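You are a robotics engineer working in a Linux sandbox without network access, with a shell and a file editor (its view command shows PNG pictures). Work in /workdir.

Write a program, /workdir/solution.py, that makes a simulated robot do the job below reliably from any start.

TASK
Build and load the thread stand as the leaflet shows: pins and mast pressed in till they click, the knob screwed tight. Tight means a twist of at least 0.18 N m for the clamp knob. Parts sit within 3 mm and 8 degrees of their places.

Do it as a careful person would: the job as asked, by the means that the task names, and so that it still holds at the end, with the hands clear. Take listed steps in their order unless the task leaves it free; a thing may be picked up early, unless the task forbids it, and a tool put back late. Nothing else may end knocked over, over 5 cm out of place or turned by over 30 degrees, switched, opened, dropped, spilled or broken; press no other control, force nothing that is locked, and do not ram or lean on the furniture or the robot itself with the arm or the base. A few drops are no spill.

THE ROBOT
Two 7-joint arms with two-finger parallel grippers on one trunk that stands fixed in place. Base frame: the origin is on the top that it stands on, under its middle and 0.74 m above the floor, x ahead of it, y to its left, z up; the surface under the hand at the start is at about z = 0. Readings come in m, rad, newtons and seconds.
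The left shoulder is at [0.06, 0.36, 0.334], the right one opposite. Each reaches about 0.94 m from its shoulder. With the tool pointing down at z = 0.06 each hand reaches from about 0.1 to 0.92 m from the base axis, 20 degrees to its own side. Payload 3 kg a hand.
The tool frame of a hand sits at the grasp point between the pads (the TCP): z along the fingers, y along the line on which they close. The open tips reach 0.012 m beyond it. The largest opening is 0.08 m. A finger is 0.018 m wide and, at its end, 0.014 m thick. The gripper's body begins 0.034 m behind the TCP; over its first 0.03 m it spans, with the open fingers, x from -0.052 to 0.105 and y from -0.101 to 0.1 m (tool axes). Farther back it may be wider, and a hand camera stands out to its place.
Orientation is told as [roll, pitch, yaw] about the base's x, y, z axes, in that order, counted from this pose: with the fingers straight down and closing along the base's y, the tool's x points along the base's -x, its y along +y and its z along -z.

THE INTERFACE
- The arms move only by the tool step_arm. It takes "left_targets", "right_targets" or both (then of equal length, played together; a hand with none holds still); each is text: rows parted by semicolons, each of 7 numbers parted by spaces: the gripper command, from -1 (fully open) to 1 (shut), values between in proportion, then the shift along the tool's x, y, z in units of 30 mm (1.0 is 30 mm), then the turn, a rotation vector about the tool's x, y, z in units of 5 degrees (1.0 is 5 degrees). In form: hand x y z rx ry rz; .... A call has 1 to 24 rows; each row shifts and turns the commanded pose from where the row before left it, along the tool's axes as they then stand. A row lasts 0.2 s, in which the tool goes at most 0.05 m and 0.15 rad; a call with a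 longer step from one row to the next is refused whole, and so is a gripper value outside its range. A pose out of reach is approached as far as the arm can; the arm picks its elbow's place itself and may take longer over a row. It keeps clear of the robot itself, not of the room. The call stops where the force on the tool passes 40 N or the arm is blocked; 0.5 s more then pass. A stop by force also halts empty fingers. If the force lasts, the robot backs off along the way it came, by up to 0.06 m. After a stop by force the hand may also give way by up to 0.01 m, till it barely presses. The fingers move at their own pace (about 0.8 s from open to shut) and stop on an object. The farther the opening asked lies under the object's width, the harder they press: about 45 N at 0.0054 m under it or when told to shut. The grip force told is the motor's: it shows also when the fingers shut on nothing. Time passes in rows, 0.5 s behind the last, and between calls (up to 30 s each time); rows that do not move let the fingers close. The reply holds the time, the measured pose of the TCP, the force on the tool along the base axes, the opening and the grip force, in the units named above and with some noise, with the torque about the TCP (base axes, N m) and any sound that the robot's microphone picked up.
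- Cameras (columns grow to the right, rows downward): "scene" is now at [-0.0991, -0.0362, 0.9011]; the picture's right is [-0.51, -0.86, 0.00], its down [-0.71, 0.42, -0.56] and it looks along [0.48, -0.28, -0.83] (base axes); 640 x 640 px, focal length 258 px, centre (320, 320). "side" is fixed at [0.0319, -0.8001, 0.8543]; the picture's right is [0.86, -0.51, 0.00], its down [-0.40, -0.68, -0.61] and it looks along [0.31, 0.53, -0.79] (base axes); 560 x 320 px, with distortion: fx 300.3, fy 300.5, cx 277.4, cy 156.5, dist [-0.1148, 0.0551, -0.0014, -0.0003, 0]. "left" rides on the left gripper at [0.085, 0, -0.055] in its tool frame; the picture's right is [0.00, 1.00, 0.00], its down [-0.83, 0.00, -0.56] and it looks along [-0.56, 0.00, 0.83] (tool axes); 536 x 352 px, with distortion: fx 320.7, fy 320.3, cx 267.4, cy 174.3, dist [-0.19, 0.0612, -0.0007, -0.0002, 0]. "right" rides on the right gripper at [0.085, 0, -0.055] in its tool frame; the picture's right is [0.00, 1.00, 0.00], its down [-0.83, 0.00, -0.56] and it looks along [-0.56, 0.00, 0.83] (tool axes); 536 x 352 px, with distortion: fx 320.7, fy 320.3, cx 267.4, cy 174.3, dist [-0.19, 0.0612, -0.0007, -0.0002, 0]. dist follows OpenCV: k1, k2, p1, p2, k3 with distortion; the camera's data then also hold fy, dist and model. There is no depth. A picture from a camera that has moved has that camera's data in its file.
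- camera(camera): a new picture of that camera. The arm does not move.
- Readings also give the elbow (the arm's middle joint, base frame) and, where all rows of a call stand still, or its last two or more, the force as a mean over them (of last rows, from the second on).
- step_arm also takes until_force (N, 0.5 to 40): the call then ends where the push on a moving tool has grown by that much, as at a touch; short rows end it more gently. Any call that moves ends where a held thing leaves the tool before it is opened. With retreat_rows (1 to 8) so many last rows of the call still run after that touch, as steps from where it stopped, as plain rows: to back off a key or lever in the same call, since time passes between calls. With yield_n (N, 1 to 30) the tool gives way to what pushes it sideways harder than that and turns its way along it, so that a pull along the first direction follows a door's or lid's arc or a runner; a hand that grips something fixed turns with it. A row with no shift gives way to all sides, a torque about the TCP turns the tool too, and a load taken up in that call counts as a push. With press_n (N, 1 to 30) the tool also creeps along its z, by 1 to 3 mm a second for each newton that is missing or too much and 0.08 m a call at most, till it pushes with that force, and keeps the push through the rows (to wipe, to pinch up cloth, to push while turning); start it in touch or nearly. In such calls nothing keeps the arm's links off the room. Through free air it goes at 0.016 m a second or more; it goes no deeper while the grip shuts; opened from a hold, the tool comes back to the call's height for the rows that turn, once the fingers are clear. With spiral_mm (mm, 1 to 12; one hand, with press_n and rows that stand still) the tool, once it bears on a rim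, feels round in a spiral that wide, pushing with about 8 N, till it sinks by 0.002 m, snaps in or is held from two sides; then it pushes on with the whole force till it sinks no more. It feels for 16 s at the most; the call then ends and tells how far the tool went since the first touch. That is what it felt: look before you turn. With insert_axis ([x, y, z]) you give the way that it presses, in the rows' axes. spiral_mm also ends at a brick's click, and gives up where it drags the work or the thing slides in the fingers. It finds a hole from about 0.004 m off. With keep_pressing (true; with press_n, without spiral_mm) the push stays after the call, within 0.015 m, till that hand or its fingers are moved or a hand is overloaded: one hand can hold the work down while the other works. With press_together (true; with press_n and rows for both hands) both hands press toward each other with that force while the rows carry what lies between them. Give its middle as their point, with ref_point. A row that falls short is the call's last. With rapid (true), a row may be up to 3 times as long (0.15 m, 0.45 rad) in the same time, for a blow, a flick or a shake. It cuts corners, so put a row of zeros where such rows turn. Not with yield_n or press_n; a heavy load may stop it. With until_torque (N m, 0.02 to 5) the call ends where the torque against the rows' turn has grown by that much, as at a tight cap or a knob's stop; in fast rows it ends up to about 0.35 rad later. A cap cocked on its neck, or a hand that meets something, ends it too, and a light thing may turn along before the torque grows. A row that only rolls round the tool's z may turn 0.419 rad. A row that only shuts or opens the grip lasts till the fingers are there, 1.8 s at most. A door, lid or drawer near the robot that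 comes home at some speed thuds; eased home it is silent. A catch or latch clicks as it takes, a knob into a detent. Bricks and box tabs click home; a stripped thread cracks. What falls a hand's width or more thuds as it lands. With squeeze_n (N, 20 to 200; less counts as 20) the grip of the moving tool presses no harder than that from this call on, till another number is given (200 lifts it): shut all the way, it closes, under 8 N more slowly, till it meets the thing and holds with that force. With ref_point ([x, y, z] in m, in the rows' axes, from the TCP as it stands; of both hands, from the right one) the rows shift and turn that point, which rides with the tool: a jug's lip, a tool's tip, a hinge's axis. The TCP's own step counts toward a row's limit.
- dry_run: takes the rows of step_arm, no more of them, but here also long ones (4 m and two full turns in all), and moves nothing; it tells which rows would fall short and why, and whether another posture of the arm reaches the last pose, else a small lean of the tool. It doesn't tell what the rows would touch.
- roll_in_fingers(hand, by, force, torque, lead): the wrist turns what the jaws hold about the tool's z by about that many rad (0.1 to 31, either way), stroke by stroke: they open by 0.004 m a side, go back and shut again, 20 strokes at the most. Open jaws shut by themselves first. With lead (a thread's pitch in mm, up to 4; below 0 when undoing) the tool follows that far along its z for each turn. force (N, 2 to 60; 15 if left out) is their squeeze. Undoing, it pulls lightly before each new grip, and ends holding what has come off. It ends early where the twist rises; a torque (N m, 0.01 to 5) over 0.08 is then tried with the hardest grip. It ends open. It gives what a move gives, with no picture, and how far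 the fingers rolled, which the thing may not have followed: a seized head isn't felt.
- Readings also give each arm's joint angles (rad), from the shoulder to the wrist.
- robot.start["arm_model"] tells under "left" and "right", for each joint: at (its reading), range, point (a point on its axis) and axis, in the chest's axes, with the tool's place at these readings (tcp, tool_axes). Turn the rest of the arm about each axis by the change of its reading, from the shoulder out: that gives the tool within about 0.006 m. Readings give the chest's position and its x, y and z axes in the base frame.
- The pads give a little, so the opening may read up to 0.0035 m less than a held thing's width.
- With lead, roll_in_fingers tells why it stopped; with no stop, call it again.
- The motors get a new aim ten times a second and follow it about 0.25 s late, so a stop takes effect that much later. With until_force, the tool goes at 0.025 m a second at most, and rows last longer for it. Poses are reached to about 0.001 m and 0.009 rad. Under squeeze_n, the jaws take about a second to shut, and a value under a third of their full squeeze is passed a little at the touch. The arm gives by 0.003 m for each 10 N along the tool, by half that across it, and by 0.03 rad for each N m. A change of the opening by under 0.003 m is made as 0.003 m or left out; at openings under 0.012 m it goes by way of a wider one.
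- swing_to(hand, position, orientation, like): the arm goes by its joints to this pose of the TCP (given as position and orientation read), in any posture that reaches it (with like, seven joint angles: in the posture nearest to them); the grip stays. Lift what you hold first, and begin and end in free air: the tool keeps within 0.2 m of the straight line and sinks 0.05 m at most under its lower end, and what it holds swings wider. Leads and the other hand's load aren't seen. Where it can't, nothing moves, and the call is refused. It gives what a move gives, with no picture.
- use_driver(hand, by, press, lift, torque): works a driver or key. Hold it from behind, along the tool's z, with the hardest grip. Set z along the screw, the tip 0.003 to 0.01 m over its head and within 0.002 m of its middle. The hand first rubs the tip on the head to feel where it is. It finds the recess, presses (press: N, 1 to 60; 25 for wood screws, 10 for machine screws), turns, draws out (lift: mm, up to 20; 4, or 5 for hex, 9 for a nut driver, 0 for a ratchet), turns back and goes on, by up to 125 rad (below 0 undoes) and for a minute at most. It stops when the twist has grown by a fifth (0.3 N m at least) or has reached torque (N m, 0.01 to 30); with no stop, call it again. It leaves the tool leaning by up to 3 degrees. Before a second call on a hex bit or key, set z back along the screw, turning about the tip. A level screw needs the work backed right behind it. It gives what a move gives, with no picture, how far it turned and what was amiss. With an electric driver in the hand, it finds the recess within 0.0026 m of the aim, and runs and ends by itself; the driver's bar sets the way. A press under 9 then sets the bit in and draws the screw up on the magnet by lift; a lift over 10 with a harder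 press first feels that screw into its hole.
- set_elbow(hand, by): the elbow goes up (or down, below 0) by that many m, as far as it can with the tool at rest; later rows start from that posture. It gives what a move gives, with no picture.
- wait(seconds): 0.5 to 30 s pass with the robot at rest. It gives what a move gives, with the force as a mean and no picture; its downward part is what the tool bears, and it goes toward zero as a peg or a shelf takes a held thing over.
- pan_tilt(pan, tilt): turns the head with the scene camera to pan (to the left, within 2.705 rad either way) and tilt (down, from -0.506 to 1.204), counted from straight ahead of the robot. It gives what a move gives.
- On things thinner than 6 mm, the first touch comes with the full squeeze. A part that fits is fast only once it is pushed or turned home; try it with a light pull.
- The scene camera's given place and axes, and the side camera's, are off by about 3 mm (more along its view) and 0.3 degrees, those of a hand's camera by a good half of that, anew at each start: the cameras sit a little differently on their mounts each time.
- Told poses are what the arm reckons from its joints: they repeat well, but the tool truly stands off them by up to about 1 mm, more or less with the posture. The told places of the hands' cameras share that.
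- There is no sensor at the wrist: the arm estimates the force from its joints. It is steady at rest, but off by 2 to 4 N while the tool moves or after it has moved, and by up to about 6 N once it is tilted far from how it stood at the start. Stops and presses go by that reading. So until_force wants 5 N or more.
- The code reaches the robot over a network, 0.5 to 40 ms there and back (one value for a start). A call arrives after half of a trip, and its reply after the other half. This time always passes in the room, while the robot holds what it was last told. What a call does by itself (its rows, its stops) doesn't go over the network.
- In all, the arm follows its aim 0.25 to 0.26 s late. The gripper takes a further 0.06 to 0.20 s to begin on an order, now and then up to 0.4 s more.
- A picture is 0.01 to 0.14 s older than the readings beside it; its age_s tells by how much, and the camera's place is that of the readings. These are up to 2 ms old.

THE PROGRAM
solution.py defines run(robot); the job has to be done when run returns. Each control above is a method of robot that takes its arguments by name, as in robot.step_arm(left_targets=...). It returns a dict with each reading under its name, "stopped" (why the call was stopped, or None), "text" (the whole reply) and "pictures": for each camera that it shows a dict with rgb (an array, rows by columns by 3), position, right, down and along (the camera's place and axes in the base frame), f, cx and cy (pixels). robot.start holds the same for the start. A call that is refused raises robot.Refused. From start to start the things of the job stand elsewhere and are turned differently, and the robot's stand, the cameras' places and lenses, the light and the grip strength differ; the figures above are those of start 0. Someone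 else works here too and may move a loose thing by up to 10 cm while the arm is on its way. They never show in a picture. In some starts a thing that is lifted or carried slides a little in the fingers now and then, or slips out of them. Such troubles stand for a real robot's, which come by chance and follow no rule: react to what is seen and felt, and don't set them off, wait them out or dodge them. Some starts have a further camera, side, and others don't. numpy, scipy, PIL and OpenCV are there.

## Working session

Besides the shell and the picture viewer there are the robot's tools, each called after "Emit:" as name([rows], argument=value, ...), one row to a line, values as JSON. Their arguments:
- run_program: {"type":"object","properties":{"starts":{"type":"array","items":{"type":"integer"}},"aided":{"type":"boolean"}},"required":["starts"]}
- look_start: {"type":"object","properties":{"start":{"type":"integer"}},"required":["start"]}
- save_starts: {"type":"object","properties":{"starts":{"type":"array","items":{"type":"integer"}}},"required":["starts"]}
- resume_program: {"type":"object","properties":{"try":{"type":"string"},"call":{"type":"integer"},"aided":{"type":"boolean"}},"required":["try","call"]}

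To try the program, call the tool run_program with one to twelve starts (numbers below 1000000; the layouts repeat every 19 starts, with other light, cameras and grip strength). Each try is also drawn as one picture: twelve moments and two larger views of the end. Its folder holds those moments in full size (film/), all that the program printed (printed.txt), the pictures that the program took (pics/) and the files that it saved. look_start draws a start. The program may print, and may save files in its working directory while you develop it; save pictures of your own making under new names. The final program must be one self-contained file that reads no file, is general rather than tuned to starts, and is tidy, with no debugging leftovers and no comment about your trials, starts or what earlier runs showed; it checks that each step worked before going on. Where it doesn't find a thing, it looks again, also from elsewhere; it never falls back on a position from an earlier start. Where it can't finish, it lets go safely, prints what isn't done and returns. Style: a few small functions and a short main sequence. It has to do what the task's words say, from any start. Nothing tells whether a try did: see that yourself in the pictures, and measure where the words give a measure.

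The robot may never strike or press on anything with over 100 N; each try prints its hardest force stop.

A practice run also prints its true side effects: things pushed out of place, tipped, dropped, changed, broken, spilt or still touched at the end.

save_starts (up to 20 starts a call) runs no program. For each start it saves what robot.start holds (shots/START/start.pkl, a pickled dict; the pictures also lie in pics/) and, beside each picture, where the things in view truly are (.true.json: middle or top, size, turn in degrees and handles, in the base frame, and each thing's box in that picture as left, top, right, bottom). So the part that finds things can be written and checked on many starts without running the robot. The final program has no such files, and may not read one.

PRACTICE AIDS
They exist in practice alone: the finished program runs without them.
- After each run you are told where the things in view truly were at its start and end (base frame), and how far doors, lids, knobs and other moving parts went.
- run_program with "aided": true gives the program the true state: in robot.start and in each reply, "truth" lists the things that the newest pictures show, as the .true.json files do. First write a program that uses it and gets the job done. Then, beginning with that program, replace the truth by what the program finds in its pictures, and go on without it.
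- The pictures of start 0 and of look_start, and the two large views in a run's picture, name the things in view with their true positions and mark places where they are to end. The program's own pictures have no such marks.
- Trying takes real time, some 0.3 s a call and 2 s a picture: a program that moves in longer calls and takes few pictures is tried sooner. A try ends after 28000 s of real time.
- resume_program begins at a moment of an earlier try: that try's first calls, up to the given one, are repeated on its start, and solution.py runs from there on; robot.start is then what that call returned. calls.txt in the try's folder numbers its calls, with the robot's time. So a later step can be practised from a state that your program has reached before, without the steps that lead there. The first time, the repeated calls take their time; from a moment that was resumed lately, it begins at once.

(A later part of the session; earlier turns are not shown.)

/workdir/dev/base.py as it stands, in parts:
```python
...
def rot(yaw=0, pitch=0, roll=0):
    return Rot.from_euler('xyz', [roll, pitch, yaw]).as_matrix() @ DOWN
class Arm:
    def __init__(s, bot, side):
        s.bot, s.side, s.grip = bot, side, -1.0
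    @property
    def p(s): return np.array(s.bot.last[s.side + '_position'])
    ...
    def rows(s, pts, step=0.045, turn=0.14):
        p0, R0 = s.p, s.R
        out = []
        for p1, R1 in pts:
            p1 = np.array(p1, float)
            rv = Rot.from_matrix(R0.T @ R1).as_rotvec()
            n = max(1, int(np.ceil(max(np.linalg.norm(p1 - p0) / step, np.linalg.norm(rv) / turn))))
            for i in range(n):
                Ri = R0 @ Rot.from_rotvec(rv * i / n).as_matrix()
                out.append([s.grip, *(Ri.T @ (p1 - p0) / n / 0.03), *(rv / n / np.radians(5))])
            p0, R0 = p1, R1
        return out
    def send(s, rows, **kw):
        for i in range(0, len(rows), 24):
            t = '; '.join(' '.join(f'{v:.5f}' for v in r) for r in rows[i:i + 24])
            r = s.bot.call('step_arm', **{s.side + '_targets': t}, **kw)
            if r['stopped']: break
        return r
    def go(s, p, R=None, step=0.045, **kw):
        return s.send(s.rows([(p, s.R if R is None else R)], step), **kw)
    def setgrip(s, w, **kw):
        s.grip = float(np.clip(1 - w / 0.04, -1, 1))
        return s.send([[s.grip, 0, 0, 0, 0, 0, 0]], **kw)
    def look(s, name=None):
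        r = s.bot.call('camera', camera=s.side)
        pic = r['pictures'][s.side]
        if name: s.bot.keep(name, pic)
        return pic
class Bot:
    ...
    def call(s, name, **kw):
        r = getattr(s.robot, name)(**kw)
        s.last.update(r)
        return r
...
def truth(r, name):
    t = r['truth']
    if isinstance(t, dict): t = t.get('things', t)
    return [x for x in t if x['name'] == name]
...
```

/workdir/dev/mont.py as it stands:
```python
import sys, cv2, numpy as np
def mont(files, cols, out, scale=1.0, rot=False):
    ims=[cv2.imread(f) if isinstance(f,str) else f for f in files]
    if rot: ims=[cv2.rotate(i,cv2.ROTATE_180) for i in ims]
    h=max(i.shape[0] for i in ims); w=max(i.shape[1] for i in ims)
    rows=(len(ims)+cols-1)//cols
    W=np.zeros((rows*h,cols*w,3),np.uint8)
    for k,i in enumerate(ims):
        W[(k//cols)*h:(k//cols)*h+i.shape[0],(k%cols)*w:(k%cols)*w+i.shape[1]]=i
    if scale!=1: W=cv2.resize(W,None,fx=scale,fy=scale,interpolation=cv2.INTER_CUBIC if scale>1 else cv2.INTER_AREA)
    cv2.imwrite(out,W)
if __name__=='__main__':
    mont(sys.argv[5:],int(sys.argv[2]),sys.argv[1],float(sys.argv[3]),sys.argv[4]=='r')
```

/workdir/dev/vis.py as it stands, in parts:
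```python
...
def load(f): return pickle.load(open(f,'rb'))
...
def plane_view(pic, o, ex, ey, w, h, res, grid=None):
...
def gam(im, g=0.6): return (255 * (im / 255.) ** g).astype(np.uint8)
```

Emit:
run_program(starts=[3])

```text
start 3: the program ran to its end; ended at 30 s after 99 calls; force stops 0; side effects: none; picture: runs/005_start3/film.png
truly, at the start (base frame, m): thread stand base middle [0.228, -0.142, 0.019], turned 71.0 degrees; cone holder middle [0.235, 0.086, 0.019], turned -90.0 degrees; red thread cone middle [0.325, 0.174, 0.052], turned -90.0 degrees; cone holder middle [0.403, 0.088, 0.019], turned 15.0 degrees; cream thread cone middle [0.415, 0.174, 0.052], turned -90.0 degrees; cone holder middle [0.41, -0.044, 0.015], turned 20.0 degrees; blue thread cone middle [0.235, 0.174, 0.052], turned -90.0 degrees; thread guide middle [0.266, -0.476, 0.017], turned -29.0 degrees; spool pin middle [0.23, -0.355, 0.05], turned -90.0 degrees; spool pin middle [0.29, -0.355, 0.05], turned -90.0 degrees; spool pin middle [0.35, -0.355, 0.05], turned -90.0 degrees; guide mast middle [0.42, -0.355, 0.115], turned -90.0 degrees; clamp knob middle [0.43, -0.445, 0.013], turned -90.0 degrees; thread stand leaflet middle [0.588, -0.204, 0.133], turned -90.0 degrees; pin tray middle [0.325, -0.4, 0.013], turned -90.0 degrees; cone tray middle [0.325, 0.13, 0.006], turned -90.0 degrees
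truly, at the end (base frame, m): thread stand base middle [0.228, -0.142, 0.019], turned 71.0 degrees; cone holder middle [0.235, 0.086, 0.019], turned -90.0 degrees; red thread cone middle [0.325, 0.174, 0.052], turned -90.0 degrees; cone holder middle [0.403, 0.088, 0.019], turned 15.0 degrees; cream thread cone middle [0.415, 0.174, 0.052], turned -90.0 degrees; cone holder middle [0.41, -0.044, 0.015], turned 20.0 degrees; blue thread cone middle [0.235, 0.174, 0.052], turned -90.0 degrees; thread guide middle [0.266, -0.476, 0.017], turned -29.0 degrees; spool pin middle [0.23, -0.355, 0.05], turned -90.0 degrees; spool pin middle [0.29, -0.355, 0.05], turned -90.0 degrees; spool pin middle [0.35, -0.355, 0.05], turned -90.0 degrees; guide mast middle [0.42, -0.355, 0.115], turned -90.0 degrees; clamp knob middle [0.43, -0.445, 0.013], turned -90.0 degrees; thread stand leaflet middle [0.588, -0.204, 0.133], turned -90.0 degrees; cone tray middle [0.325, 0.13, 0.006], turned -90.0 degrees
0.02 0 ['0.212j', '0.215b', '0.190j', '0.153b', '0.134b']
0.02 1.57 ['0.212j', '0.192b', '0.190j', '0.162b', '0.149b']
0.02 -1.57 ['0.204b', '0.193b', '0.189b', '0.162b', '0.149b']
0.02 3.0 ['0.156b', '0.210j', '0.167j', '0.120j', '0.107b']
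0.09 0 ['0.254j', '0.220b', '0.179b', '0.137b', '0.123j']
0.09 1.57 ['0.255j', '0.221b', '0.179b', '0.169j', '0.149b']
0.09 -1.57 ['0.255j', '0.221j', '0.179b', '0.167j', '0.149b']
0.09 3.0 ['0.283b', '0.233j', '0.189j', '0.145j', '0.124j']
0.17 0 ['0.265b', '0.224b', '0.182b', '0.158j', '0.122j']
0.17 1.57 ['0.271b', '0.223b', '0.177b', '0.159j', '0.122j']
0.17 -1.57 ['0.266b', '0.224b', '0.182b', '0.141b', '0.112b']
0.17 3.0 ['0.271b', '0.222b', '0.173b', '0.129b', '0.093b']
0.25 0 ['0.234b', '0.186b', '0.156b', '0.120b', '0.099b']
0.25 1.57 ['0.226b', '0.195b', '0.159b', '0.132b', '0.112b']
0.25 -1.57 ['0.234b', '0.184b', '0.153b', '0.133b', '0.118b']
0.25 3.0 ['0.217j', '0.170j', '0.140b', '0.114b', '0.088b']
g0 tcp [0.33  0.137 0.459] [0.3291 0.1363 0.4574] None
g4 tcp [ 0.36  -0.023  0.399] [ 0.3602 -0.0215  0.3999] None
```

```bash
cd /workdir; cat > dev/m1.py <<'EOF'
import sys; sys.path.insert(0,'dev')
from vis import *; from mont import mont
d='runs/005_start3/'
P={n:load(d+n+'.pkl') for n in 'g0 g1 g2 g3 g4 g5'.split()}
ims=[plane_view(P[n],[.36,-.10,.44],[-1,0,0],[0,0,1],.28,.22,.0005,.02) for n in 'g0 g1 g3'.split()]
ims.append(gam(cv2.resize(P['g4']['rgb'][::-1,::-1,::-1][100:320,128:408],None,fx=2,fy=2,interpolation=cv2.INTER_CUBIC)))
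mont(ims,2,'v/a.png',1.3)
EOF
python3 dev/m1.py
```

```text
(no output)
```

View /workdir/v/a.png

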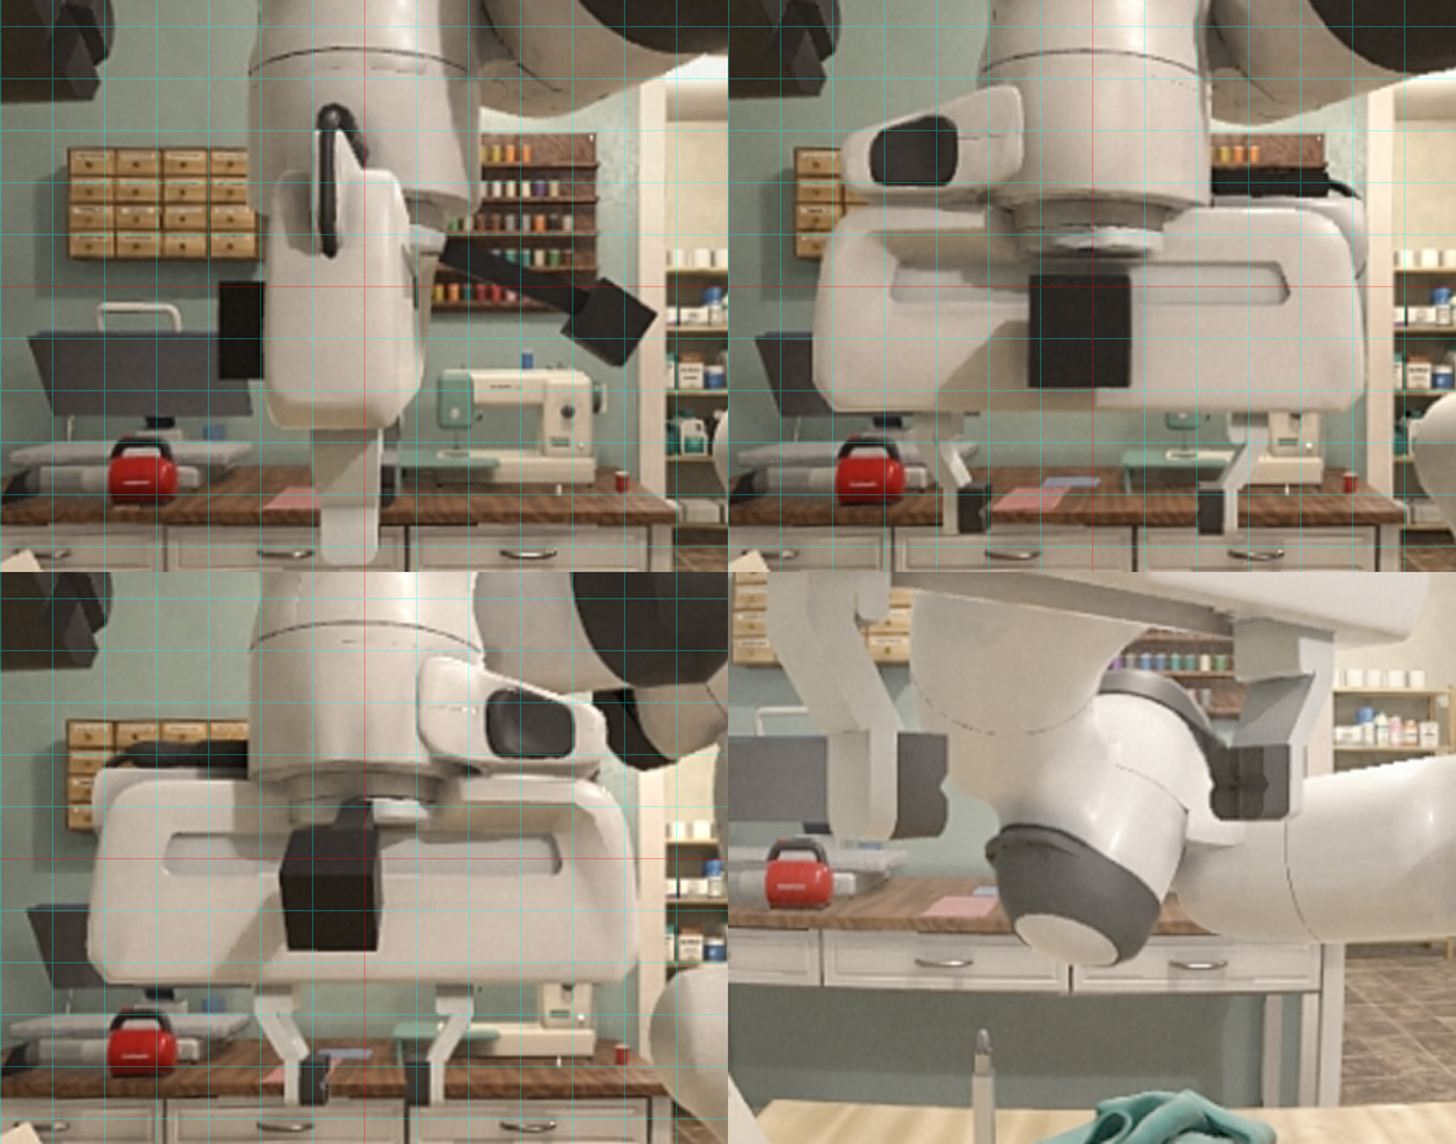

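```bash
cd /workdir; cat >> dev/base.py <<'EOF'
def short(r, side):
    keys = ('time', side + '_position', side + '_orientation', side + '_force', side + '_wrist_torque', side + '_gripper_width', side + '_gripper_force')
    extra = [l for l in r['text'].split('\n') if not l.startswith(('left', 'right', 'chest', 'head', 'time'))]
    return ' '.join(str(r.get(k)) for k in keys) + ' | ' + str(r['stopped']) + ' ' + ' / '.join(extra)
def base_frame(t):
    a = np.radians(t['yaw']); Rb = Rot.from_euler('z', a).as_matrix(); o = np.array([*t['centre'][:2], 0])
    return a, (lambda x, y, z: o + Rb @ [x, y, z])
EOF
cat > dev/e1.py <<'EOF'
def run(robot):
    b = Bot(robot)
    L, R = b.L, b.R
    a, B = base_frame(truth(robot.start, 'thread stand base')[0])
    P = lambda n, r, s='right': print(n, short(r, s))
    R.go(R.p + [0, 0, 0.1]); 
    L.go([0.4, 0.45, 0.35])
    R.grip = 0.2
    P('go', R.go([0.35, -0.205, 0.30], rot(0)))
    P('wait', b.call('wait', seconds=1))
    P('zero', R.send([[R.grip,0,0,0,0,0,0]]))
    P('go', R.go([0.35, -0.205, 0.30], rot(0)))
    P('go', R.go([0.35, -0.205, 0.30], rot(0)))
    for k, (x, lean) in enumerate(((0.35, 0), (0.29, 0.3), (0.23, 0.595))):
        Rg = rot(0, lean)
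        R.grip = 0.2
        R.go([x, -0.205, 0.16], Rg)
        R.go([x, -0.205, 0.12], Rg)
        P('at', R.go([x, -0.205, 0.08], Rg, step=0.015))
        P('grip', R.setgrip(0))
        R.look(f'a{k}')
        P('up', R.go([x, -0.205, 0.16], Rg, step=0.02))
        h = B(0.085 * (k - 1), -0.0215, 0)
        R.go(h + [0, 0, 0.2], Rg)
        R.go(h + [0, 0, 0.105], Rg)
        P('over', R.go(h + [0, 0, 0.105], Rg))
        R.look(f'b{k}')
        P('down', R.go(h + [0, 0, 0.07], Rg, step=0.003, until_force=6))
        ax = list(R.R.T @ [0, 0, -1])
        for f in (10, 18, 26):
            P(f'press{f}', R.send([[1,0,0,0,0,0,0]] * 5, press_n=f, insert_axis=ax))
        P('open', R.setgrip(0.03))
        P('up', R.go(h + [0, 0, 0.16], Rg, step=0.02))
        R.look(f'c{k}')
        print([t for t in b.last['truth'] if t['name'] == 'spool pin'])
        R.go(h + [0, 0, 0.2], Rg)
EOF
cat dev/base.py dev/e1.py > solution.py
```

```text
(no output)
```

Emit:
run_program(starts=[15], aided=true)

```text
start 15: the program ran to its end; ended at 68 s after 61 calls; force stops 0; side effects: none; picture: runs/006_start15/film.png
truly, at the start (base frame, m): thread stand base middle [0.33, 0.042, 0.019], turned 156.0 degrees; cone holder middle [0.235, 0.236, 0.019], turned -90.0 degrees; red thread cone middle [0.325, 0.324, 0.052], turned -90.0 degrees; cone holder middle [0.325, 0.236, 0.019], turned -90.0 degrees; cream thread cone middle [0.415, 0.324, 0.052], turned -90.0 degrees; cone holder middle [0.415, 0.236, 0.019], turned -90.0 degrees; blue thread cone middle [0.235, 0.324, 0.052], turned -90.0 degrees; thread guide middle [0.29, -0.278, 0.019], turned -180.0 degrees; spool pin middle [0.23, -0.205, 0.05], turned -90.0 degrees; spool pin middle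 [0.29, -0.205, 0.05], turned -90.0 degrees; spool pin middle [0.35, -0.205, 0.05], turned -90.0 degrees; guide mast middle [0.42, -0.205, 0.115], turned -90.0 degrees; clamp knob middle [0.43, -0.295, 0.013], turned -90.0 degrees; thread stand leaflet middle [0.595, 0.015, 0.133], turned -90.0 degrees; pin tray middle [0.325, -0.25, 0.013], turned -90.0 degrees; cone tray middle [0.325, 0.28, 0.006], turned -90.0 degrees
truly, at the end (base frame, m): thread stand base middle [0.33, 0.042, 0.019], turned 156.0 degrees; cone holder middle [0.235, 0.236, 0.019], turned -90.0 degrees; red thread cone middle [0.325, 0.324, 0.052], turned -90.0 degrees; cone holder middle [0.325, 0.236, 0.019], turned -90.0 degrees; cream thread cone middle [0.415, 0.324, 0.052], turned -90.0 degrees; cone holder middle [0.415, 0.236, 0.019], turned -90.0 degrees; blue thread cone middle [0.235, 0.324, 0.052], turned -90.0 degrees; thread guide middle [0.29, -0.278, 0.019], turned -180.0 degrees; spool pin middle [0.262, 0.096, 0.058], turned -89.0 degrees; spool pin middle [0.34, 0.061, 0.058], turned -90.0 degrees; spool pin middle [0.408, 0.02, 0.066], turned -93.0 degrees; guide mast middle [0.42, -0.205, 0.115], turned -90.0 degrees; clamp knob middle [0.43, -0.295, 0.013], turned -90.0 degrees; cone tray middle [0.325, 0.28, 0.006], turned -90.0 degrees; thread stand leaflet middle [0.595, 0.015, 0.133], turned -90.0 degrees; yellow t-shirt middle [0.508, 0.54, 0.002], its own corners (two of the hem, then the upper outer ends) [[0.326, 0.675, 0.002], [0.326, 0.406, 0.005], [0.596, 0.331, 0.003], [0.596, 0.749, 0.003]], the middle of its top edge [0.669, 0.54, 0.002], 100% lying open
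 0.293, -0.005] [-1.1, 0.1, -0.1] [0.07, -0.12, 0.14] 0.03 0.1 | None 
up 46.6 [0.3362, 0.0603, 0.1498] [0.007, 0.304, 0.0] [0.7, 0.0, 0.7] [0.06, 0.08, -0.02] 0.03 0.1 | None 
[{'name': 'spool pin', 'centre': [0.23, -0.205, 0.05], 'size': [0.01, 0.01, 0.092], 'yaw': -90.0, 'tilt': 0, 'foot_top_z': [0.004, 0.096]}, {'name': 'spool pin', 'centre': [0.34, 0.061, 0.058], 'size': [0.01, 0.01, 0.092], 'yaw': -90.0, 'tilt': 3, 'foot_top_z': [0.012, 0.104]}, {'name': 'spool pin', 'centre': [0.408, 0.02, 0.066], 'size': [0.01, 0.01, 0.092], 'yaw': -93.0, 'tilt': 12, 'foot_top_z': [0.02, 0.113]}]
at 51.4 [0.2303, -0.2047, 0.0802] [-0.007, 0.59, -0.007] [-0.1, -0.2, 0.2] [-0.01, -0.18, 0.32] 0.0331 0.1 | None 
grip 52.5 [0.2302, -0.2047, 0.08] [-0.007, 0.59, -0.007] [-0.2, 0.0, -0.2] [-0.02, -0.15, 0.36] 0.0098 31.1 | None 
up 54.0 [0.2295, -0.2052, 0.1597] [0.002, 0.595, -0.004] [0.0, 0.6, -0.1] [-0.14, -0.15, 0.31] 0.0098 30.7 | None 
over 57.7 [0.2607, 0.0967, 0.1053] [0.002, 0.592, 0.003] [-0.2, 0.2, -0.1] [-0.09, -0.07, 0.11] 0.0098 31.1 | None 
down 59.5 [0.261, 0.0958, 0.093] [-0.009, 0.593, -0.001] [0.1, 0.1, -1.1] [0.02, -0.11, 0.18] 0.0098 31.3 | stopped in row 6 (right hand): the force on the tool changed by as much as was asked; the commanded pose now lies on the row's line, as far along as the tool got stopped in row 6 (right hand): the force on the tool changed by as much as was asked; the commanded pose now lies on the row's line, as far along as the tool got
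press10 61.0 [0.2616, 0.0959, 0.0919] [-0.006, 0.597, 0.0] [-1.1, -2.7, 8.7] [-0.12, -0.02, 0.17] 0.0098 31.7 | None 
press18 62.5 [0.2619, 0.0965, 0.0879] [-0.006, 0.598, 0.0] [-2.1, -4.0, 17.2] [-0.13, -0.08, 0.2] 0.0098 30.7 | None heard: snap
press26 64.0 [0.2624, 0.0971, 0.0877] [-0.007, 0.599, -0.002] [-3.5, -5.5, 25.0] [-0.22, -0.05, 0.14] 0.0098 31.2 | None 
open 65.8 [0.2624, 0.0968, 0.0877] [-0.012, 0.599, -0.005] [-0.8, -0.6, -0.3] [0.07, -0.16, 0.15] 0.03 0.0 | None 
up 67.1 [0.2599, 0.095, 0.1505] [0.012, 0.591, 0.009] [-1.4, 0.4, 0.5] [0.03, -0.11, 0.08] 0.03 0.1 | None 
[{'name': 'spool pin', 'centre': [0.262, 0.096, 0.058], 'size': [0.01, 0.01, 0.092], 'yaw': -89.0, 'tilt': 2, 'foot_top_z': [0.012, 0.104]}, {'name': 'spool pin', 'centre': [0.34, 0.061, 0.058], 'size': [0.01, 0.01, 0.092], 'yaw': -90.0, 'tilt': 2, 'foot_top_z': [0.012, 0.104]}, {'name': 'spool pin', 'centre': [0.408, 0.02, 0.066], 'size': [0.01, 0.01, 0.092], 'yaw': -93.0, 'tilt': 12, 'foot_top_z': [0.02, 0.113]}]
```

```bash
cd /workdir; d=$(ls -d runs/*|tail -1); cut -c1-420 $d/printed.txt;  python3 dev/mont.py v/a.png 3 1.0 n $d/a?.png $d/b?.png $d/c?.png
```

```text
go 4.9 [0.3494, -0.2048, 0.2998] [0.0, 0.0, 0.0] [0.7, 0.9, -1.7] [0.16, 0.06, 0.0] 0.0324 0.2 | None 
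wait 6.4 [0.35, -0.2047, 0.3001] [0.0, 0.002, 0.0] [0.5, 0.6, -1.6] [0.19, 0.06, 0.02] 0.0324 0.1 | None 
zero 7.1 [0.35, -0.2047, 0.3001] [0.0, 0.002, 0.0] [0.5, 1.0, -1.5] [0.15, 0.06, 0.02] 0.0324 0.1 | None 
go 7.8 [0.35, -0.2047, 0.3001] [0.0, 0.002, 0.0] [0.5, 0.8, -1.3] [0.16, 0.06, 0.02] 0.0324 0.0 | None 
go 8.5 [0.3503, -0.2057, 0.2997] [0.0, 0.002, 0.0] [0.4, 1.0, -1.6] [0.11, 0.08, 0.03] 0.0324 0.0 | None 
at 11.6 [0.3504, -0.2056, 0.081] [-0.002, 0.005, 0.002] [0.0, 0.0, -1.1] [0.0, -0.08, 0.28] 0.0324 0.0 | None 
grip 12.7 [0.3505, -0.2056, 0.081] [0.0, 0.005, 0.0] [0.2, -0.5, -0.8] [-0.01, -0.11, 0.26] 0.0101 30.9 | None 
up 14.1 [0.3492, -0.2051, 0.1592] [0.0, 0.003, 0.0] [0.5, -0.6, -2.1] [0.17, 0.03, 0.01] 0.0101 31.0 | None 
over 17.6 [0.4158, 0.0276, 0.1051] [0.002, 0.005, 0.005] [0.9, 0.9, -1.5] [-0.02, -0.1, 0.08] 0.0101 30.8 | None 
down 18.9 [0.4169, 0.0275, 0.1006] [0.002, 0.005, 0.004] [0.3, 1.1, -1.0] [-0.02, -0.13, 0.18] 0.0101 30.9 | stopped in row 4 (right hand): the force on the tool changed by as much as was asked; the commanded pose now lies on the row's line, as far along as the tool got stopped in row 4 (right hand): the force on the tool changed by as much as was asked; the commanded pose now lies on the row's line, as far along as 
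press10 20.4 [0.4172, 0.0278, 0.1006] [0.002, 0.007, 0.005] [-2.6, -0.7, 11.3] [-0.17, 0.05, 0.27] 0.0101 30.9 | None 
press18 21.9 [0.4173, 0.028, 0.1007] [0.004, 0.005, 0.005] [-2.4, -1.2, 17.4] [-0.17, 0.06, 0.21] 0.0101 31.0 | None 
press26 23.4 [0.4188, 0.0292, 0.1006] [0.004, 0.0, 0.004] [-1.9, -1.7, 25.1] [-0.29, 0.05, 0.15] 0.0101 30.6 | None 
open 25.3 [0.4189, 0.0291, 0.1004] [0.004, 0.0, 0.004] [0.7, 0.8, -0.7] [-0.09, -0.06, 0.1] 0.03 0.1 | None 
up 26.4 [0.4148, 0.0248, 0.1479] [-0.005, 0.007, -0.005] [0.4, -0.7, -0.3] [0.09, 0.08, 0.05] 0.03 0.1 | None 
[{'name': 'spool pin', 'centre': [0.23, -0.205, 0.05], 'size': [0.01, 0.01, 0.092], 'yaw': -90.0, 'tilt': 0, 'foot_top_z': [0.004, 0.096]}, {'name': 'spool pin', 'centre': [0.29, -0.205, 0.05], 'size': [0.01, 0.01, 0.092], 'yaw': -90.0, 'tilt': 0, 'foot_top_z': [0.004, 0.096]}, {'name': 'spool pin', 'centre': [0.408, 0.02, 0.066], 'size': [0.01, 0.01, 0.092], 'yaw': -92.0, 'tilt': 12, 'foot_top_z': [0.02, 0.113]}]
at 30.8 [0.2897, -0.2055, 0.0798] [-0.002, 0.298, -0.002] [0.5, -0.2, 0.4] [0.14, 0.12, 0.21] 0.0331 0.0 | None 
grip 31.9 [0.2896, -0.2055, 0.0798] [0.0, 0.299, 0.007] [0.4, -0.5, 0.3] [0.19, 0.06, 0.25] 0.0101 31.5 | None 
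up 33.5 [0.29, -0.2045, 0.1603] [-0.002, 0.299, -0.002] [0.7, 0.2, -1.0] [-0.08, -0.17, 0.04] 0.0101 30.8 | None 
over 37.2 [0.3387, 0.0612, 0.1055] [-0.002, 0.304, -0.001] [-1.6, 0.8, -0.9] [-0.07, -0.26, 0.12] 0.0101 30.7 | None 
down 39.0 [0.3383, 0.0606, 0.0927] [0.0, 0.295, -0.002] [-1.7, 0.0, -2.3] [-0.06, -0.3, 0.18] 0.0101 30.7 | stopped in row 6 (right hand): the force on the tool changed by as much as was asked; the commanded pose now lies on the row's line, as far along as the tool got stopped in row 6 (right hand): the force on the tool changed by as much as was asked; the commanded pose now lies on the row's line, as far along as t
press10 40.5 [0.3391, 0.0612, 0.0903] [-0.005, 0.3, -0.001] [-4.1, -2.4, 8.3] [-0.37, -0.15, 0.19] 0.0101 30.6 | None 
press18 42.0 [0.3394, 0.062, 0.0877] [-0.003, 0.296, -0.004] [-4.2, -3.6, 17.4] [-0.31, -0.05, 0.19] 0.0101 31.3 | None heard: snap
press26 43.5 [0.3409, 0.0623, 0.0873] [-0.004, 0.292, -0.003] [-2.3, -5.0, 23.9] [-0.33, -0.13, 0.16] 0.0101 31.4 | None 
open 45.3 [0.3409, 0.062, 0.0873] [-0.009, 0.293, -0.005] [-1.1, 0.1, -0.1] [0.07, -0.12, 0.14] 0.03 0.1 | None 
up 46.6 [0.3362, 0.0603, 0.1498] [0.007, 0.304, 0.0] [0.7, 0.0, 0.7] [0.06, 0.08, -0.02] 0.03 0.1 | None 
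[{'name': 'spool pin', 'centre': [0.23, -0.205, 0.05], 'size': [0.01, 0.01, 0.092], 'yaw': -90.0, 'tilt': 0, 'foot_top_z': [0.004, 0.096]}, {'name': 'spool pin', 'centre': [0.34, 0.061, 0.058], 'size': [0.01, 0.01, 0.092], 'yaw': -90.0, 'tilt': 3, 'foot_top_z': [0.012, 0.104]}, {'name': 'spool pin', 'centre': [0.408, 0.02, 0.066], 'size': [0.01, 0.01, 0.092], 'yaw': -93.0, 'tilt': 12, 'foot_top_z': [0.02, 0.113]}]
at 51.4 [0.2303, -0.2047, 0.0802] [-0.007, 0.59, -0.007] [-0.1, -0.2, 0.2] [-0.01, -0.18, 0.32] 0.0331 0.1 | None 
grip 52.5 [0.2302, -0.2047, 0.08] [-0.007, 0.59, -0.007] [-0.2, 0.0, -0.2] [-0.02, -0.15, 0.36] 0.0098 31.1 | None 
up 54.0 [0.2295, -0.2052, 0.1597] [0.002, 0.595, -0.004] [0.0, 0.6, -0.1] [-0.14, -0.15, 0.31] 0.0098 30.7 | None 
over 57.7 [0.2607, 0.0967, 0.1053] [0.002, 0.592, 0.003] [-0.2, 0.2, -0.1] [-0.09, -0.07, 0.11] 0.0098 31.1 | None 
down 59.5 [0.261, 0.0958, 0.093] [-0.009, 0.593, -0.001] [0.1, 0.1, -1.1] [0.02, -0.11, 0.18] 0.0098 31.3 | stopped in row 6 (right hand): the force on the tool changed by as much as was asked; the commanded pose now lies on the row's line, as far along as the tool got stopped in row 6 (right hand): the force on the tool changed by as much as was asked; the commanded pose now lies on the row's line, as far along as t
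press10 61.0 [0.2616, 0.0959, 0.0919] [-0.006, 0.597, 0.0] [-1.1, -2.7, 8.7] [-0.12, -0.02, 0.17] 0.0098 31.7 | None 
press18 62.5 [0.2619, 0.0965, 0.0879] [-0.006, 0.598, 0.0] [-2.1, -4.0, 17.2] [-0.13, -0.08, 0.2] 0.0098 30.7 | None heard: snap
press26 64.0 [0.2624, 0.0971, 0.0877] [-0.007, 0.599, -0.002] [-3.5, -5.5, 25.0] [-0.22, -0.05, 0.14] 0.0098 31.2 | None 
open 65.8 [0.2624, 0.0968, 0.0877] [-0.012, 0.599, -0.005] [-0.8, -0.6, -0.3] [0.07, -0.16, 0.15] 0.03 0.0 | None 
up 67.1 [0.2599, 0.095, 0.1505] [0.012, 0.591, 0.009] [-1.4, 0.4, 0.5] [0.03, -0.11, 0.08] 0.03 0.1 | None 
[{'name': 'spool pin', 'centre': [0.262, 0.096, 0.058], 'size': [0.01, 0.01, 0.092], 'yaw': -89.0, 'tilt': 2, 'foot_top_z': [0.012, 0.104]}, {'name': 'spool pin', 'centre': [0.34, 0.061, 0.058], 'size': [0.01, 0.01, 0.092], 'yaw': -90.0, 'tilt': 2, 'foot_top_z': [0.012, 0.104]}, {'name': 'spool pin', 'centre': [0.408, 0.02, 0.066], 'size': [0.01, 0.01, 0.092], 'yaw': -93.0, 'tilt': 12, 'foot_top_z': [0.02, 0.113]}]
```

View /workdir/v/a.png

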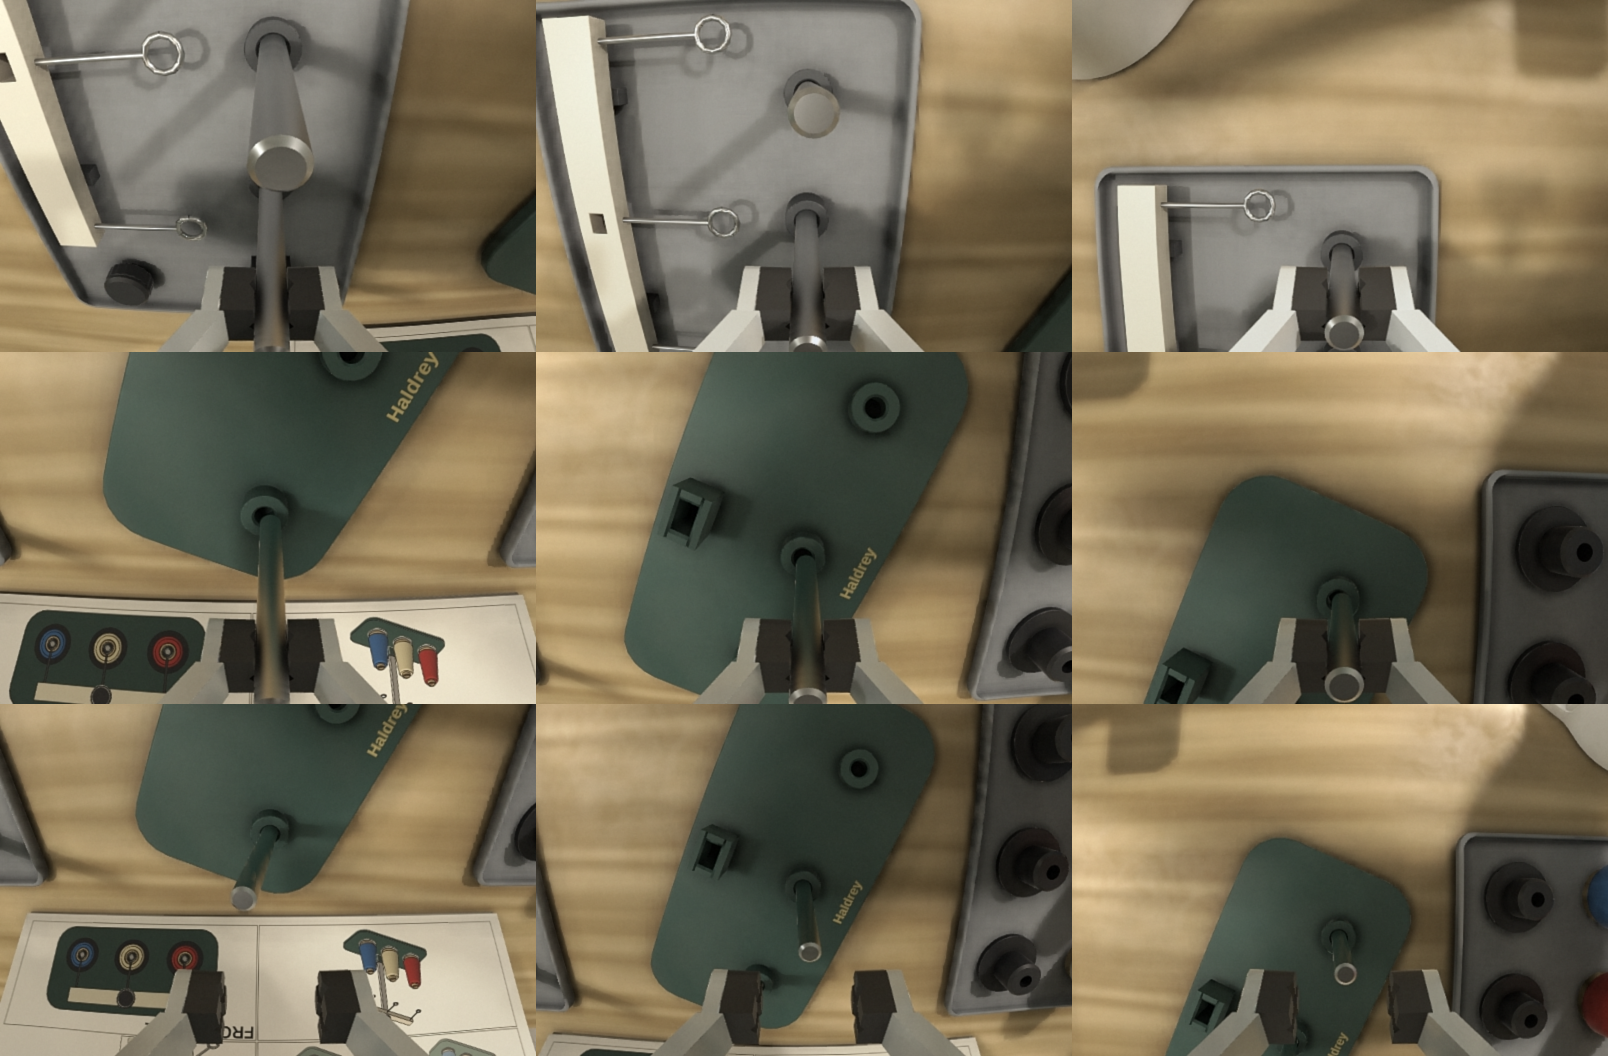

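```bash
cd /workdir; python3 - <<'EOF'
s=open('dev/base.py').read()
s=s.replace("s.bot, s.side, s.grip = bot, side, -1.0","s.bot, s.side, s.grip = bot, side, -1.0\n        s.cmd = None")
s=s.replace("p0, R0 = s.p, s.R\n","p0, R0 = s.cmd or (s.p, s.R)\n")
s=s.replace("""        return s.send(s.rows([(p, s.R if R is None else R)], step), **kw)
""","""        R = (s.cmd[1] if s.cmd else s.R) if R is None else R
        r = s.send(s.rows([(p, R)], step), **kw)
        s.cmd = None if r['stopped'] or 'press_n' in kw else (np.array(p, float), R)
        return r
    def exact(s, p, R=None, step=0.045):
        r = s.go(p, R, step); R = s.cmd[1] if s.cmd else R
        for _ in range(3):
            if np.linalg.norm(s.p - p) < 0.0007 and Rot.from_matrix(s.R.T @ R).magnitude() < 0.008: break
            r = s.bot.call('wait', seconds=0.5)
            if np.linalg.norm(s.p - p) < 0.0007 and Rot.from_matrix(s.R.T @ R).magnitude() < 0.008: break
            s.cmd = None
            r = s.go(p, R, step)
        return r
    def press(s, f, n=5, **kw):
        r = s.send([[s.grip,0,0,0,0,0,0]] * n, press_n=f, insert_axis=list(s.R.T @ [0, 0, -1]), **kw)
        s.cmd = None
        return r
""")
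s=s.replace("return ' '.join(str(r.get(k)) for k in keys) + ' | ' + str(r['stopped']) + ' ' + ' / '.join(extra)","return (' '.join(str(r.get(k)) for k in keys) + ' | ' + ' / '.join(extra)).replace(', ', ' ').replace('the force on the tool changed by as much as was asked; the commanded pose now lies on the row\\'s line as far along as the tool got','TOUCH')")
s+='''
def tt(r, name):
    return [(t['centre'], t['yaw'], t['tilt'], t['foot_top_z']) for t in truth(r, name)]
'''
open('dev/base.py','w').write(s)
EOF
cat > dev/e1.py <<'EOF'
def run(robot):
    b = Bot(robot)
    L, R = b.L, b.R
    a, B = base_frame({'centre':[0.33,0.0415], 'yaw':155.6})
    P = lambda n, r, s='right': print(n, short(r, s))
    R.go(R.p + [0, 0, 0.1]); 
    L.go([0.4, 0.45, 0.35])
    R.go([0.35, -0.205, 0.30], rot(0))
    for k, (x, lean) in enumerate(((0.35, 0), (0.29, 0.3), (0.23, 0.595))):
        Rg = rot(0, lean)
        R.grip = 0.2
        R.go([x, -0.205, 0.16], Rg)
        R.exact([x, -0.205, 0.12], Rg)
        R.go([x, -0.205, 0.08], Rg, step=0.015)
        R.setgrip(0)
        R.go([x, -0.205, 0.16], Rg, step=0.02)
        h = B(0.085 * (k - 1), -0.021, 0)
        R.go(h + [0, 0, 0.2], Rg)
        P('over', R.exact(h + [0, 0, 0.108], Rg))
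        P('down', R.go(h + [0, 0, 0.07], Rg, step=0.003, until_force=6))
        P('spiral', R.press(20, spiral_mm=4))
        P('open', R.setgrip(0.03))
        P('up', R.go(h + [0, 0, 0.16], Rg, step=0.02))
        P('wait', b.call('wait', seconds=2))
        R.look(f'c{k}')
        print(tt(b.last, 'spool pin'))
        R.exact(h + [0, 0, 0.2], Rg)
    R.go([0.3, -0.1, 0.3], rot(0)); R.go([0.35, -0.45, 0.35], rot(0))
    P = lambda n, r, s='left': print(n, short(r, s))
    for k, x in enumerate((0.415, 0.325)):
        Rg = rot(np.pi / 2 - 0.001) if k == 0 else rot(np.pi / 2 - 0.001)
        L.grip = -0.3
        L.go([x, 0.236, 0.2], Rg)
        L.exact([x, 0.236, 0.07], Rg)
        P('at', L.go([x, 0.236, 0.028], Rg, step=0.015), )
        L.look(f'd{k}')
        P('grip', L.setgrip(0))
        L.look(f'e{k}')
        L.go([x, 0.236, 0.16], Rg, step=0.02)
        h = B(0.085 * (k - 1), -0.021, 0)
        L.go(h + [0, 0, 0.16], rot(0))
        P('over', L.exact(h + [0, 0, 0.135]))
        L.look(f'f{k}')
        P('down', L.go(h + [0, 0, 0.075], step=0.004, until_force=6))
        P('open', L.setgrip(0.05))
        L.go(h + [0, 0, 0.16], step=0.02)
        L.look(f'g{k}')
        print(tt(b.last, 'spool pin'), tt(b.last, 'cone holder'))
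EOF
cat dev/base.py dev/e1.py > solution.py
```

```text
(no output)
```

Emit:
run_program(starts=[15], aided=true)

```text
start 15: the program ran to its end; ended at 131 s after 100 calls; force stops 0; side effects: none; picture: runs/007_start15/film.png
truly, at the start (base frame, m): thread stand base middle [0.33, 0.042, 0.019], turned 156.0 degrees; cone holder middle [0.235, 0.236, 0.019], turned -90.0 degrees; red thread cone middle [0.325, 0.324, 0.052], turned -90.0 degrees; cone holder middle [0.325, 0.236, 0.019], turned -90.0 degrees; cream thread cone middle [0.415, 0.324, 0.052], turned -90.0 degrees; cone holder middle [0.415, 0.236, 0.019], turned -90.0 degrees; blue thread cone middle [0.235, 0.324, 0.052], turned -90.0 degrees; thread guide middle [0.29, -0.278, 0.019], turned -180.0 degrees; spool pin middle [0.23, -0.205, 0.05], turned -90.0 degrees; spool pin middle [0.29, -0.205, 0.05], turned -90.0 degrees; spool pin middle [0.35, -0.205, 0.05], turned -90.0 degrees; guide mast middle [0.42, -0.205, 0.115], turned -90.0 degrees; clamp knob middle [0.43, -0.295, 0.013], turned -90.0 degrees; thread stand leaflet middle [0.595, 0.015, 0.133], turned -90.0 degrees; pin tray middle [0.325, -0.25, 0.013], turned -90.0 degrees; cone tray middle [0.325, 0.28, 0.006], turned -90.0 degrees
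truly, at the end (base frame, m): thread stand base middle [0.33, 0.042, 0.019], turned 156.0 degrees; cone holder middle [0.235, 0.236, 0.019], turned -90.0 degrees; red thread cone middle [0.325, 0.324, 0.052], turned -90.0 degrees; cone holder middle [0.325, 0.236, 0.019], turned -90.0 degrees; cream thread cone middle [0.415, 0.324, 0.052], turned -90.0 degrees; cone holder middle [0.416, 0.025, 0.039], turned 180.0 degrees; blue thread cone middle [0.235, 0.324, 0.052], turned -90.0 degrees; thread guide middle [0.29, -0.278, 0.019], turned -180.0 degrees; spool pin middle [0.261, 0.096, 0.058], turned -90.0 degrees; spool pin middle [0.339, 0.06, 0.058], turned -86.0 degrees; spool pin middle [0.416, 0.025, 0.058], turned -89.0 degrees; guide mast middle [0.42, -0.205, 0.115], turned -90.0 degrees; clamp knob middle [0.43, -0.295, 0.013], turned -90.0 degrees; thread stand leaflet middle [0.595, 0.015, 0.133], turned -90.0 degrees; cone tray middle [0.325, 0.28, 0.006], turned -90.0 degrees; teal towel middle [0.293, -0.513, 0.02], its own corners [[0.214, -0.53, 0.003], [0.319, -0.437, 0.004], [0.429, -0.537, 0.003], [0.23, -0.612, 0.005]], 31% lying open
0.595 0.0] [-0.3 -0.9 -2.8] [0.02 -0.11 0.15] 0.0101 31.0 | stopped in row 7 (right hand): TOUCH
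spiral 71.3 [0.261 0.0966 0.088] [-0.019 0.611 -0.009] [-0.5 -1.3 0.9] [-0.01 -0.15 0.14] 0.0101 30.8 | the right tool went since the first touch: [0.0 0.0012 -0.0045] / heard: snap / stopped in row 5 (right hand): it sank and bears again or is held from two sides; the commanded pose is now the measured one
open 72.2 [0.261 0.0967 0.088] [-0.019 0.611 -0.009] [-0.5 -0.4 0.7] [0.09 -0.16 0.14] 0.03 0.0 | 
up 73.7 [0.261 0.0956 0.1598] [0.003 0.595 0.001] [-0.4 0.6 0.8] [-0.02 -0.07 0.08] 0.03 0.1 | 
wait 76.2 [0.261 0.0956 0.1598] [0.003 0.595 0.001] [-0.3 0.4 0.7] [0.01 -0.12 0.06] 0.03 0.0 | 
[([0.261, 0.096, 0.058], -90.0, 1, [0.012, 0.104]), ([0.339, 0.061, 0.058], -86.0, 2, [0.012, 0.104]), ([0.416, 0.025, 0.058], -89.0, 1, [0.012, 0.104])]
at 88.7 [0.4156 0.2361 0.0275] [0.0 0.002 1.571] [-0.2 -0.2 0.5] [-0.01 -0.14 0.23] 0.0521 0.2 | 
grip 89.8 [0.4155 0.2364 0.0275] [-0.002 0.002 1.571] [-0.4 -0.7 0.6] [0.06 -0.15 0.2] 0.0283 31.1 | 
over 98.1 [0.4159 0.0254 0.1344] [-0.003 0.004 -0.005] [0.5 -0.4 -0.5] [0.09 -0.1 0.1] 0.0283 31.2 | 
down 101.9 [0.4156 0.0249 0.0739] [-0.003 0.004 -0.004] [0.9 0.9 -0.3] [-0.14 0.05 0.1] 0.0283 31.0 | 
open 103.0 [0.4156 0.0257 0.0738] [0.002 0.005 -0.004] [1.3 0.9 -0.2] [-0.11 0.08 0.08] 0.0502 0.1 | 
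[([0.261, 0.096, 0.058], -90.0, 1, [0.012, 0.104]), ([0.339, 0.061, 0.058], -86.0, 2, [0.012, 0.104]), ([0.416, 0.025, 0.058], -89.0, 1, [0.012, 0.104])] [([0.235, 0.236, 0.019], -90.0, 0, [0.004, 0.034]), ([0.325, 0.236, 0.019], -90.0, 0, [0.004, 0.034]), ([0.416, 0.025, 0.039], 180.0, 0, [0.024, 0.054])]
at 115.8 [0.3269 0.2358 0.0693] [0.005 0.0 1.571] [1.1 -0.6 0.1] [0.13 0.06 0.11] 0.0533 0.1 | 
grip 117.1 [0.3268 0.2352 0.0695] [0.005 0.0 1.571] [1.1 -0.6 0.4] [0.07 0.06 0.08] 0.0 23.9 | 
over 126.4 [0.3384 0.0605 0.1347] [0.002 0.002 -0.007] [0.1 1.0 -0.6] [-0.2 0.09 0.13] 0.0 24.3 | 
down 128.3 [0.3389 0.0598 0.1164] [0.002 0.002 -0.007] [0.2 1.4 0.4] [-0.25 0.0 0.08] 0.0 24.0 | stopped in row 7 (left hand): TOUCH
open 129.4 [0.3388 0.0598 0.1163] [0.002 0.002 -0.007] [0.3 1.6 -0.7] [-0.22 0.01 0.07] 0.0502 0.0 | 
[([0.261, 0.096, 0.058], -90.0, 1, [0.012, 0.104]), ([0.339, 0.06, 0.058], -86.0, 1, [0.012, 0.104]), ([0.416, 0.025, 0.058], -89.0, 1, [0.012, 0.104])] [([0.235, 0.236, 0.019], -90.0, 0, [0.004, 0.034]), ([0.325, 0.236, 0.019], -90.0, 0, [0.004, 0.034]), ([0.416, 0.025, 0.039], 180.0, 0, [0.024, 0.054])]
```

```bash
cd /workdir; d=$(ls -d runs/*|tail -1); cut -c1-420 $d/printed.txt | head -26;  python3 dev/mont.py v/a.png 3 1.0 n $d/[defg]0.png $d/[fg]1.png
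```

```text
over 16.5 [0.4161 0.0249 0.1078] [-0.002 -0.002 0.0] [-0.2 0.7 -0.8] [0.06 -0.11 0.19] 0.0101 31.2 | 
down 18.5 [0.4157 0.025 0.0917] [-0.002 -0.002 0.0] [0.3 0.6 -5.8] [0.02 -0.19 0.22] 0.0101 31.3 | stopped in row 8 (right hand): TOUCH
spiral 20.8 [0.4172 0.0254 0.0883] [-0.005 0.018 0.0] [-1.8 -0.7 0.0] [-0.14 -0.12 0.18] 0.0101 30.9 | the right tool went since the first touch: [0.0011 -0.0001 -0.0026] / heard: snap / stopped in row 5 (right hand): it sank and bears again or is held from two sides; the commanded pose is now the measured one
open 21.9 [0.4173 0.0254 0.0882] [-0.005 0.018 0.0] [-1.0 0.1 -0.1] [-0.08 -0.17 0.18] 0.03 0.1 | 
up 23.2 [0.4161 0.0254 0.1602] [0.0 -0.002 0.0] [0.2 0.7 -0.2] [-0.08 0.01 0.03] 0.03 0.1 | 
wait 25.8 [0.4163 0.0256 0.1601] [0.0 -0.002 0.0] [0.1 0.7 -0.4] [-0.09 0.0 0.02] 0.03 0.1 | 
[([0.23, -0.205, 0.05], -90.0, 0, [0.004, 0.096]), ([0.29, -0.205, 0.05], -90.0, 0, [0.004, 0.096]), ([0.416, 0.025, 0.058], -89.0, 1, [0.012, 0.104])]
over 38.9 [0.3392 0.0603 0.1083] [0.0 0.305 -0.001] [-0.4 -0.3 0.2] [0.17 -0.2 0.14] 0.0101 31.1 | 
down 40.9 [0.3391 0.0598 0.093] [-0.002 0.307 -0.002] [0.6 0.6 -2.3] [-0.03 0.02 0.19] 0.0101 31.1 | stopped in row 7 (right hand): TOUCH
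spiral 46.7 [0.3375 0.0617 0.0882] [-0.015 0.305 -0.009] [-0.9 -1.7 1.8] [-0.09 -0.07 0.06] 0.0101 30.9 | the right tool went since the first touch: [-0.0018 0.0015 -0.0046] / heard: snap / stopped in row 5 (right hand): it sank and bears again or is held from two sides; the commanded pose is now the measured one
open 47.8 [0.3375 0.0617 0.0882] [-0.015 0.305 -0.009] [-0.4 -0.3 1.2] [-0.06 -0.08 0.08] 0.03 0.0 | 
up 49.1 [0.3391 0.0609 0.16] [-0.002 0.3 0.002] [-0.4 0.1 -1.5] [-0.02 -0.05 0.01] 0.03 0.0 | 
wait 51.6 [0.3388 0.0608 0.16] [-0.003 0.302 0.002] [0.3 0.3 -1.1] [0.0 -0.03 0.02] 0.03 0.1 | 
[([0.23, -0.205, 0.05], -90.0, 0, [0.004, 0.096]), ([0.339, 0.061, 0.058], -86.0, 2, [0.012, 0.104]), ([0.416, 0.025, 0.058], -89.0, 1, [0.012, 0.104])]
over 63.3 [0.2608 0.0958 0.1079] [0.003 0.595 0.002] [-1.6 -0.8 -0.9] [0.03 -0.18 0.23] 0.0101 31.2 | 
down 65.2 [0.2606 0.0952 0.0931] [0.002 0.595 0.0] [-0.3 -0.9 -2.8] [0.02 -0.11 0.15] 0.0101 31.0 | stopped in row 7 (right hand): TOUCH
spiral 71.3 [0.261 0.0966 0.088] [-0.019 0.611 -0.009] [-0.5 -1.3 0.9] [-0.01 -0.15 0.14] 0.0101 30.8 | the right tool went since the first touch: [0.0 0.0012 -0.0045] / heard: snap / stopped in row 5 (right hand): it sank and bears again or is held from two sides; the commanded pose is now the measured one
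open 72.2 [0.261 0.0967 0.088] [-0.019 0.611 -0.009] [-0.5 -0.4 0.7] [0.09 -0.16 0.14] 0.03 0.0 | 
up 73.7 [0.261 0.0956 0.1598] [0.003 0.595 0.001] [-0.4 0.6 0.8] [-0.02 -0.07 0.08] 0.03 0.1 | 
wait 76.2 [0.261 0.0956 0.1598] [0.003 0.595 0.001] [-0.3 0.4 0.7] [0.01 -0.12 0.06] 0.03 0.0 | 
[([0.261, 0.096, 0.058], -90.0, 1, [0.012, 0.104]), ([0.339, 0.061, 0.058], -86.0, 2, [0.012, 0.104]), ([0.416, 0.025, 0.058], -89.0, 1, [0.012, 0.104])]
at 88.7 [0.4156 0.2361 0.0275] [0.0 0.002 1.571] [-0.2 -0.2 0.5] [-0.01 -0.14 0.23] 0.0521 0.2 | 
grip 89.8 [0.4155 0.2364 0.0275] [-0.002 0.002 1.571] [-0.4 -0.7 0.6] [0.06 -0.15 0.2] 0.0283 31.1 | 
over 98.1 [0.4159 0.0254 0.1344] [-0.003 0.004 -0.005] [0.5 -0.4 -0.5] [0.09 -0.1 0.1] 0.0283 31.2 | 
down 101.9 [0.4156 0.0249 0.0739] [-0.003 0.004 -0.004] [0.9 0.9 -0.3] [-0.14 0.05 0.1] 0.0283 31.0 | 
open 103.0 [0.4156 0.0257 0.0738] [0.002 0.005 -0.004] [1.3 0.9 -0.2] [-0.11 0.08 0.08] 0.0502 0.1 | 
```

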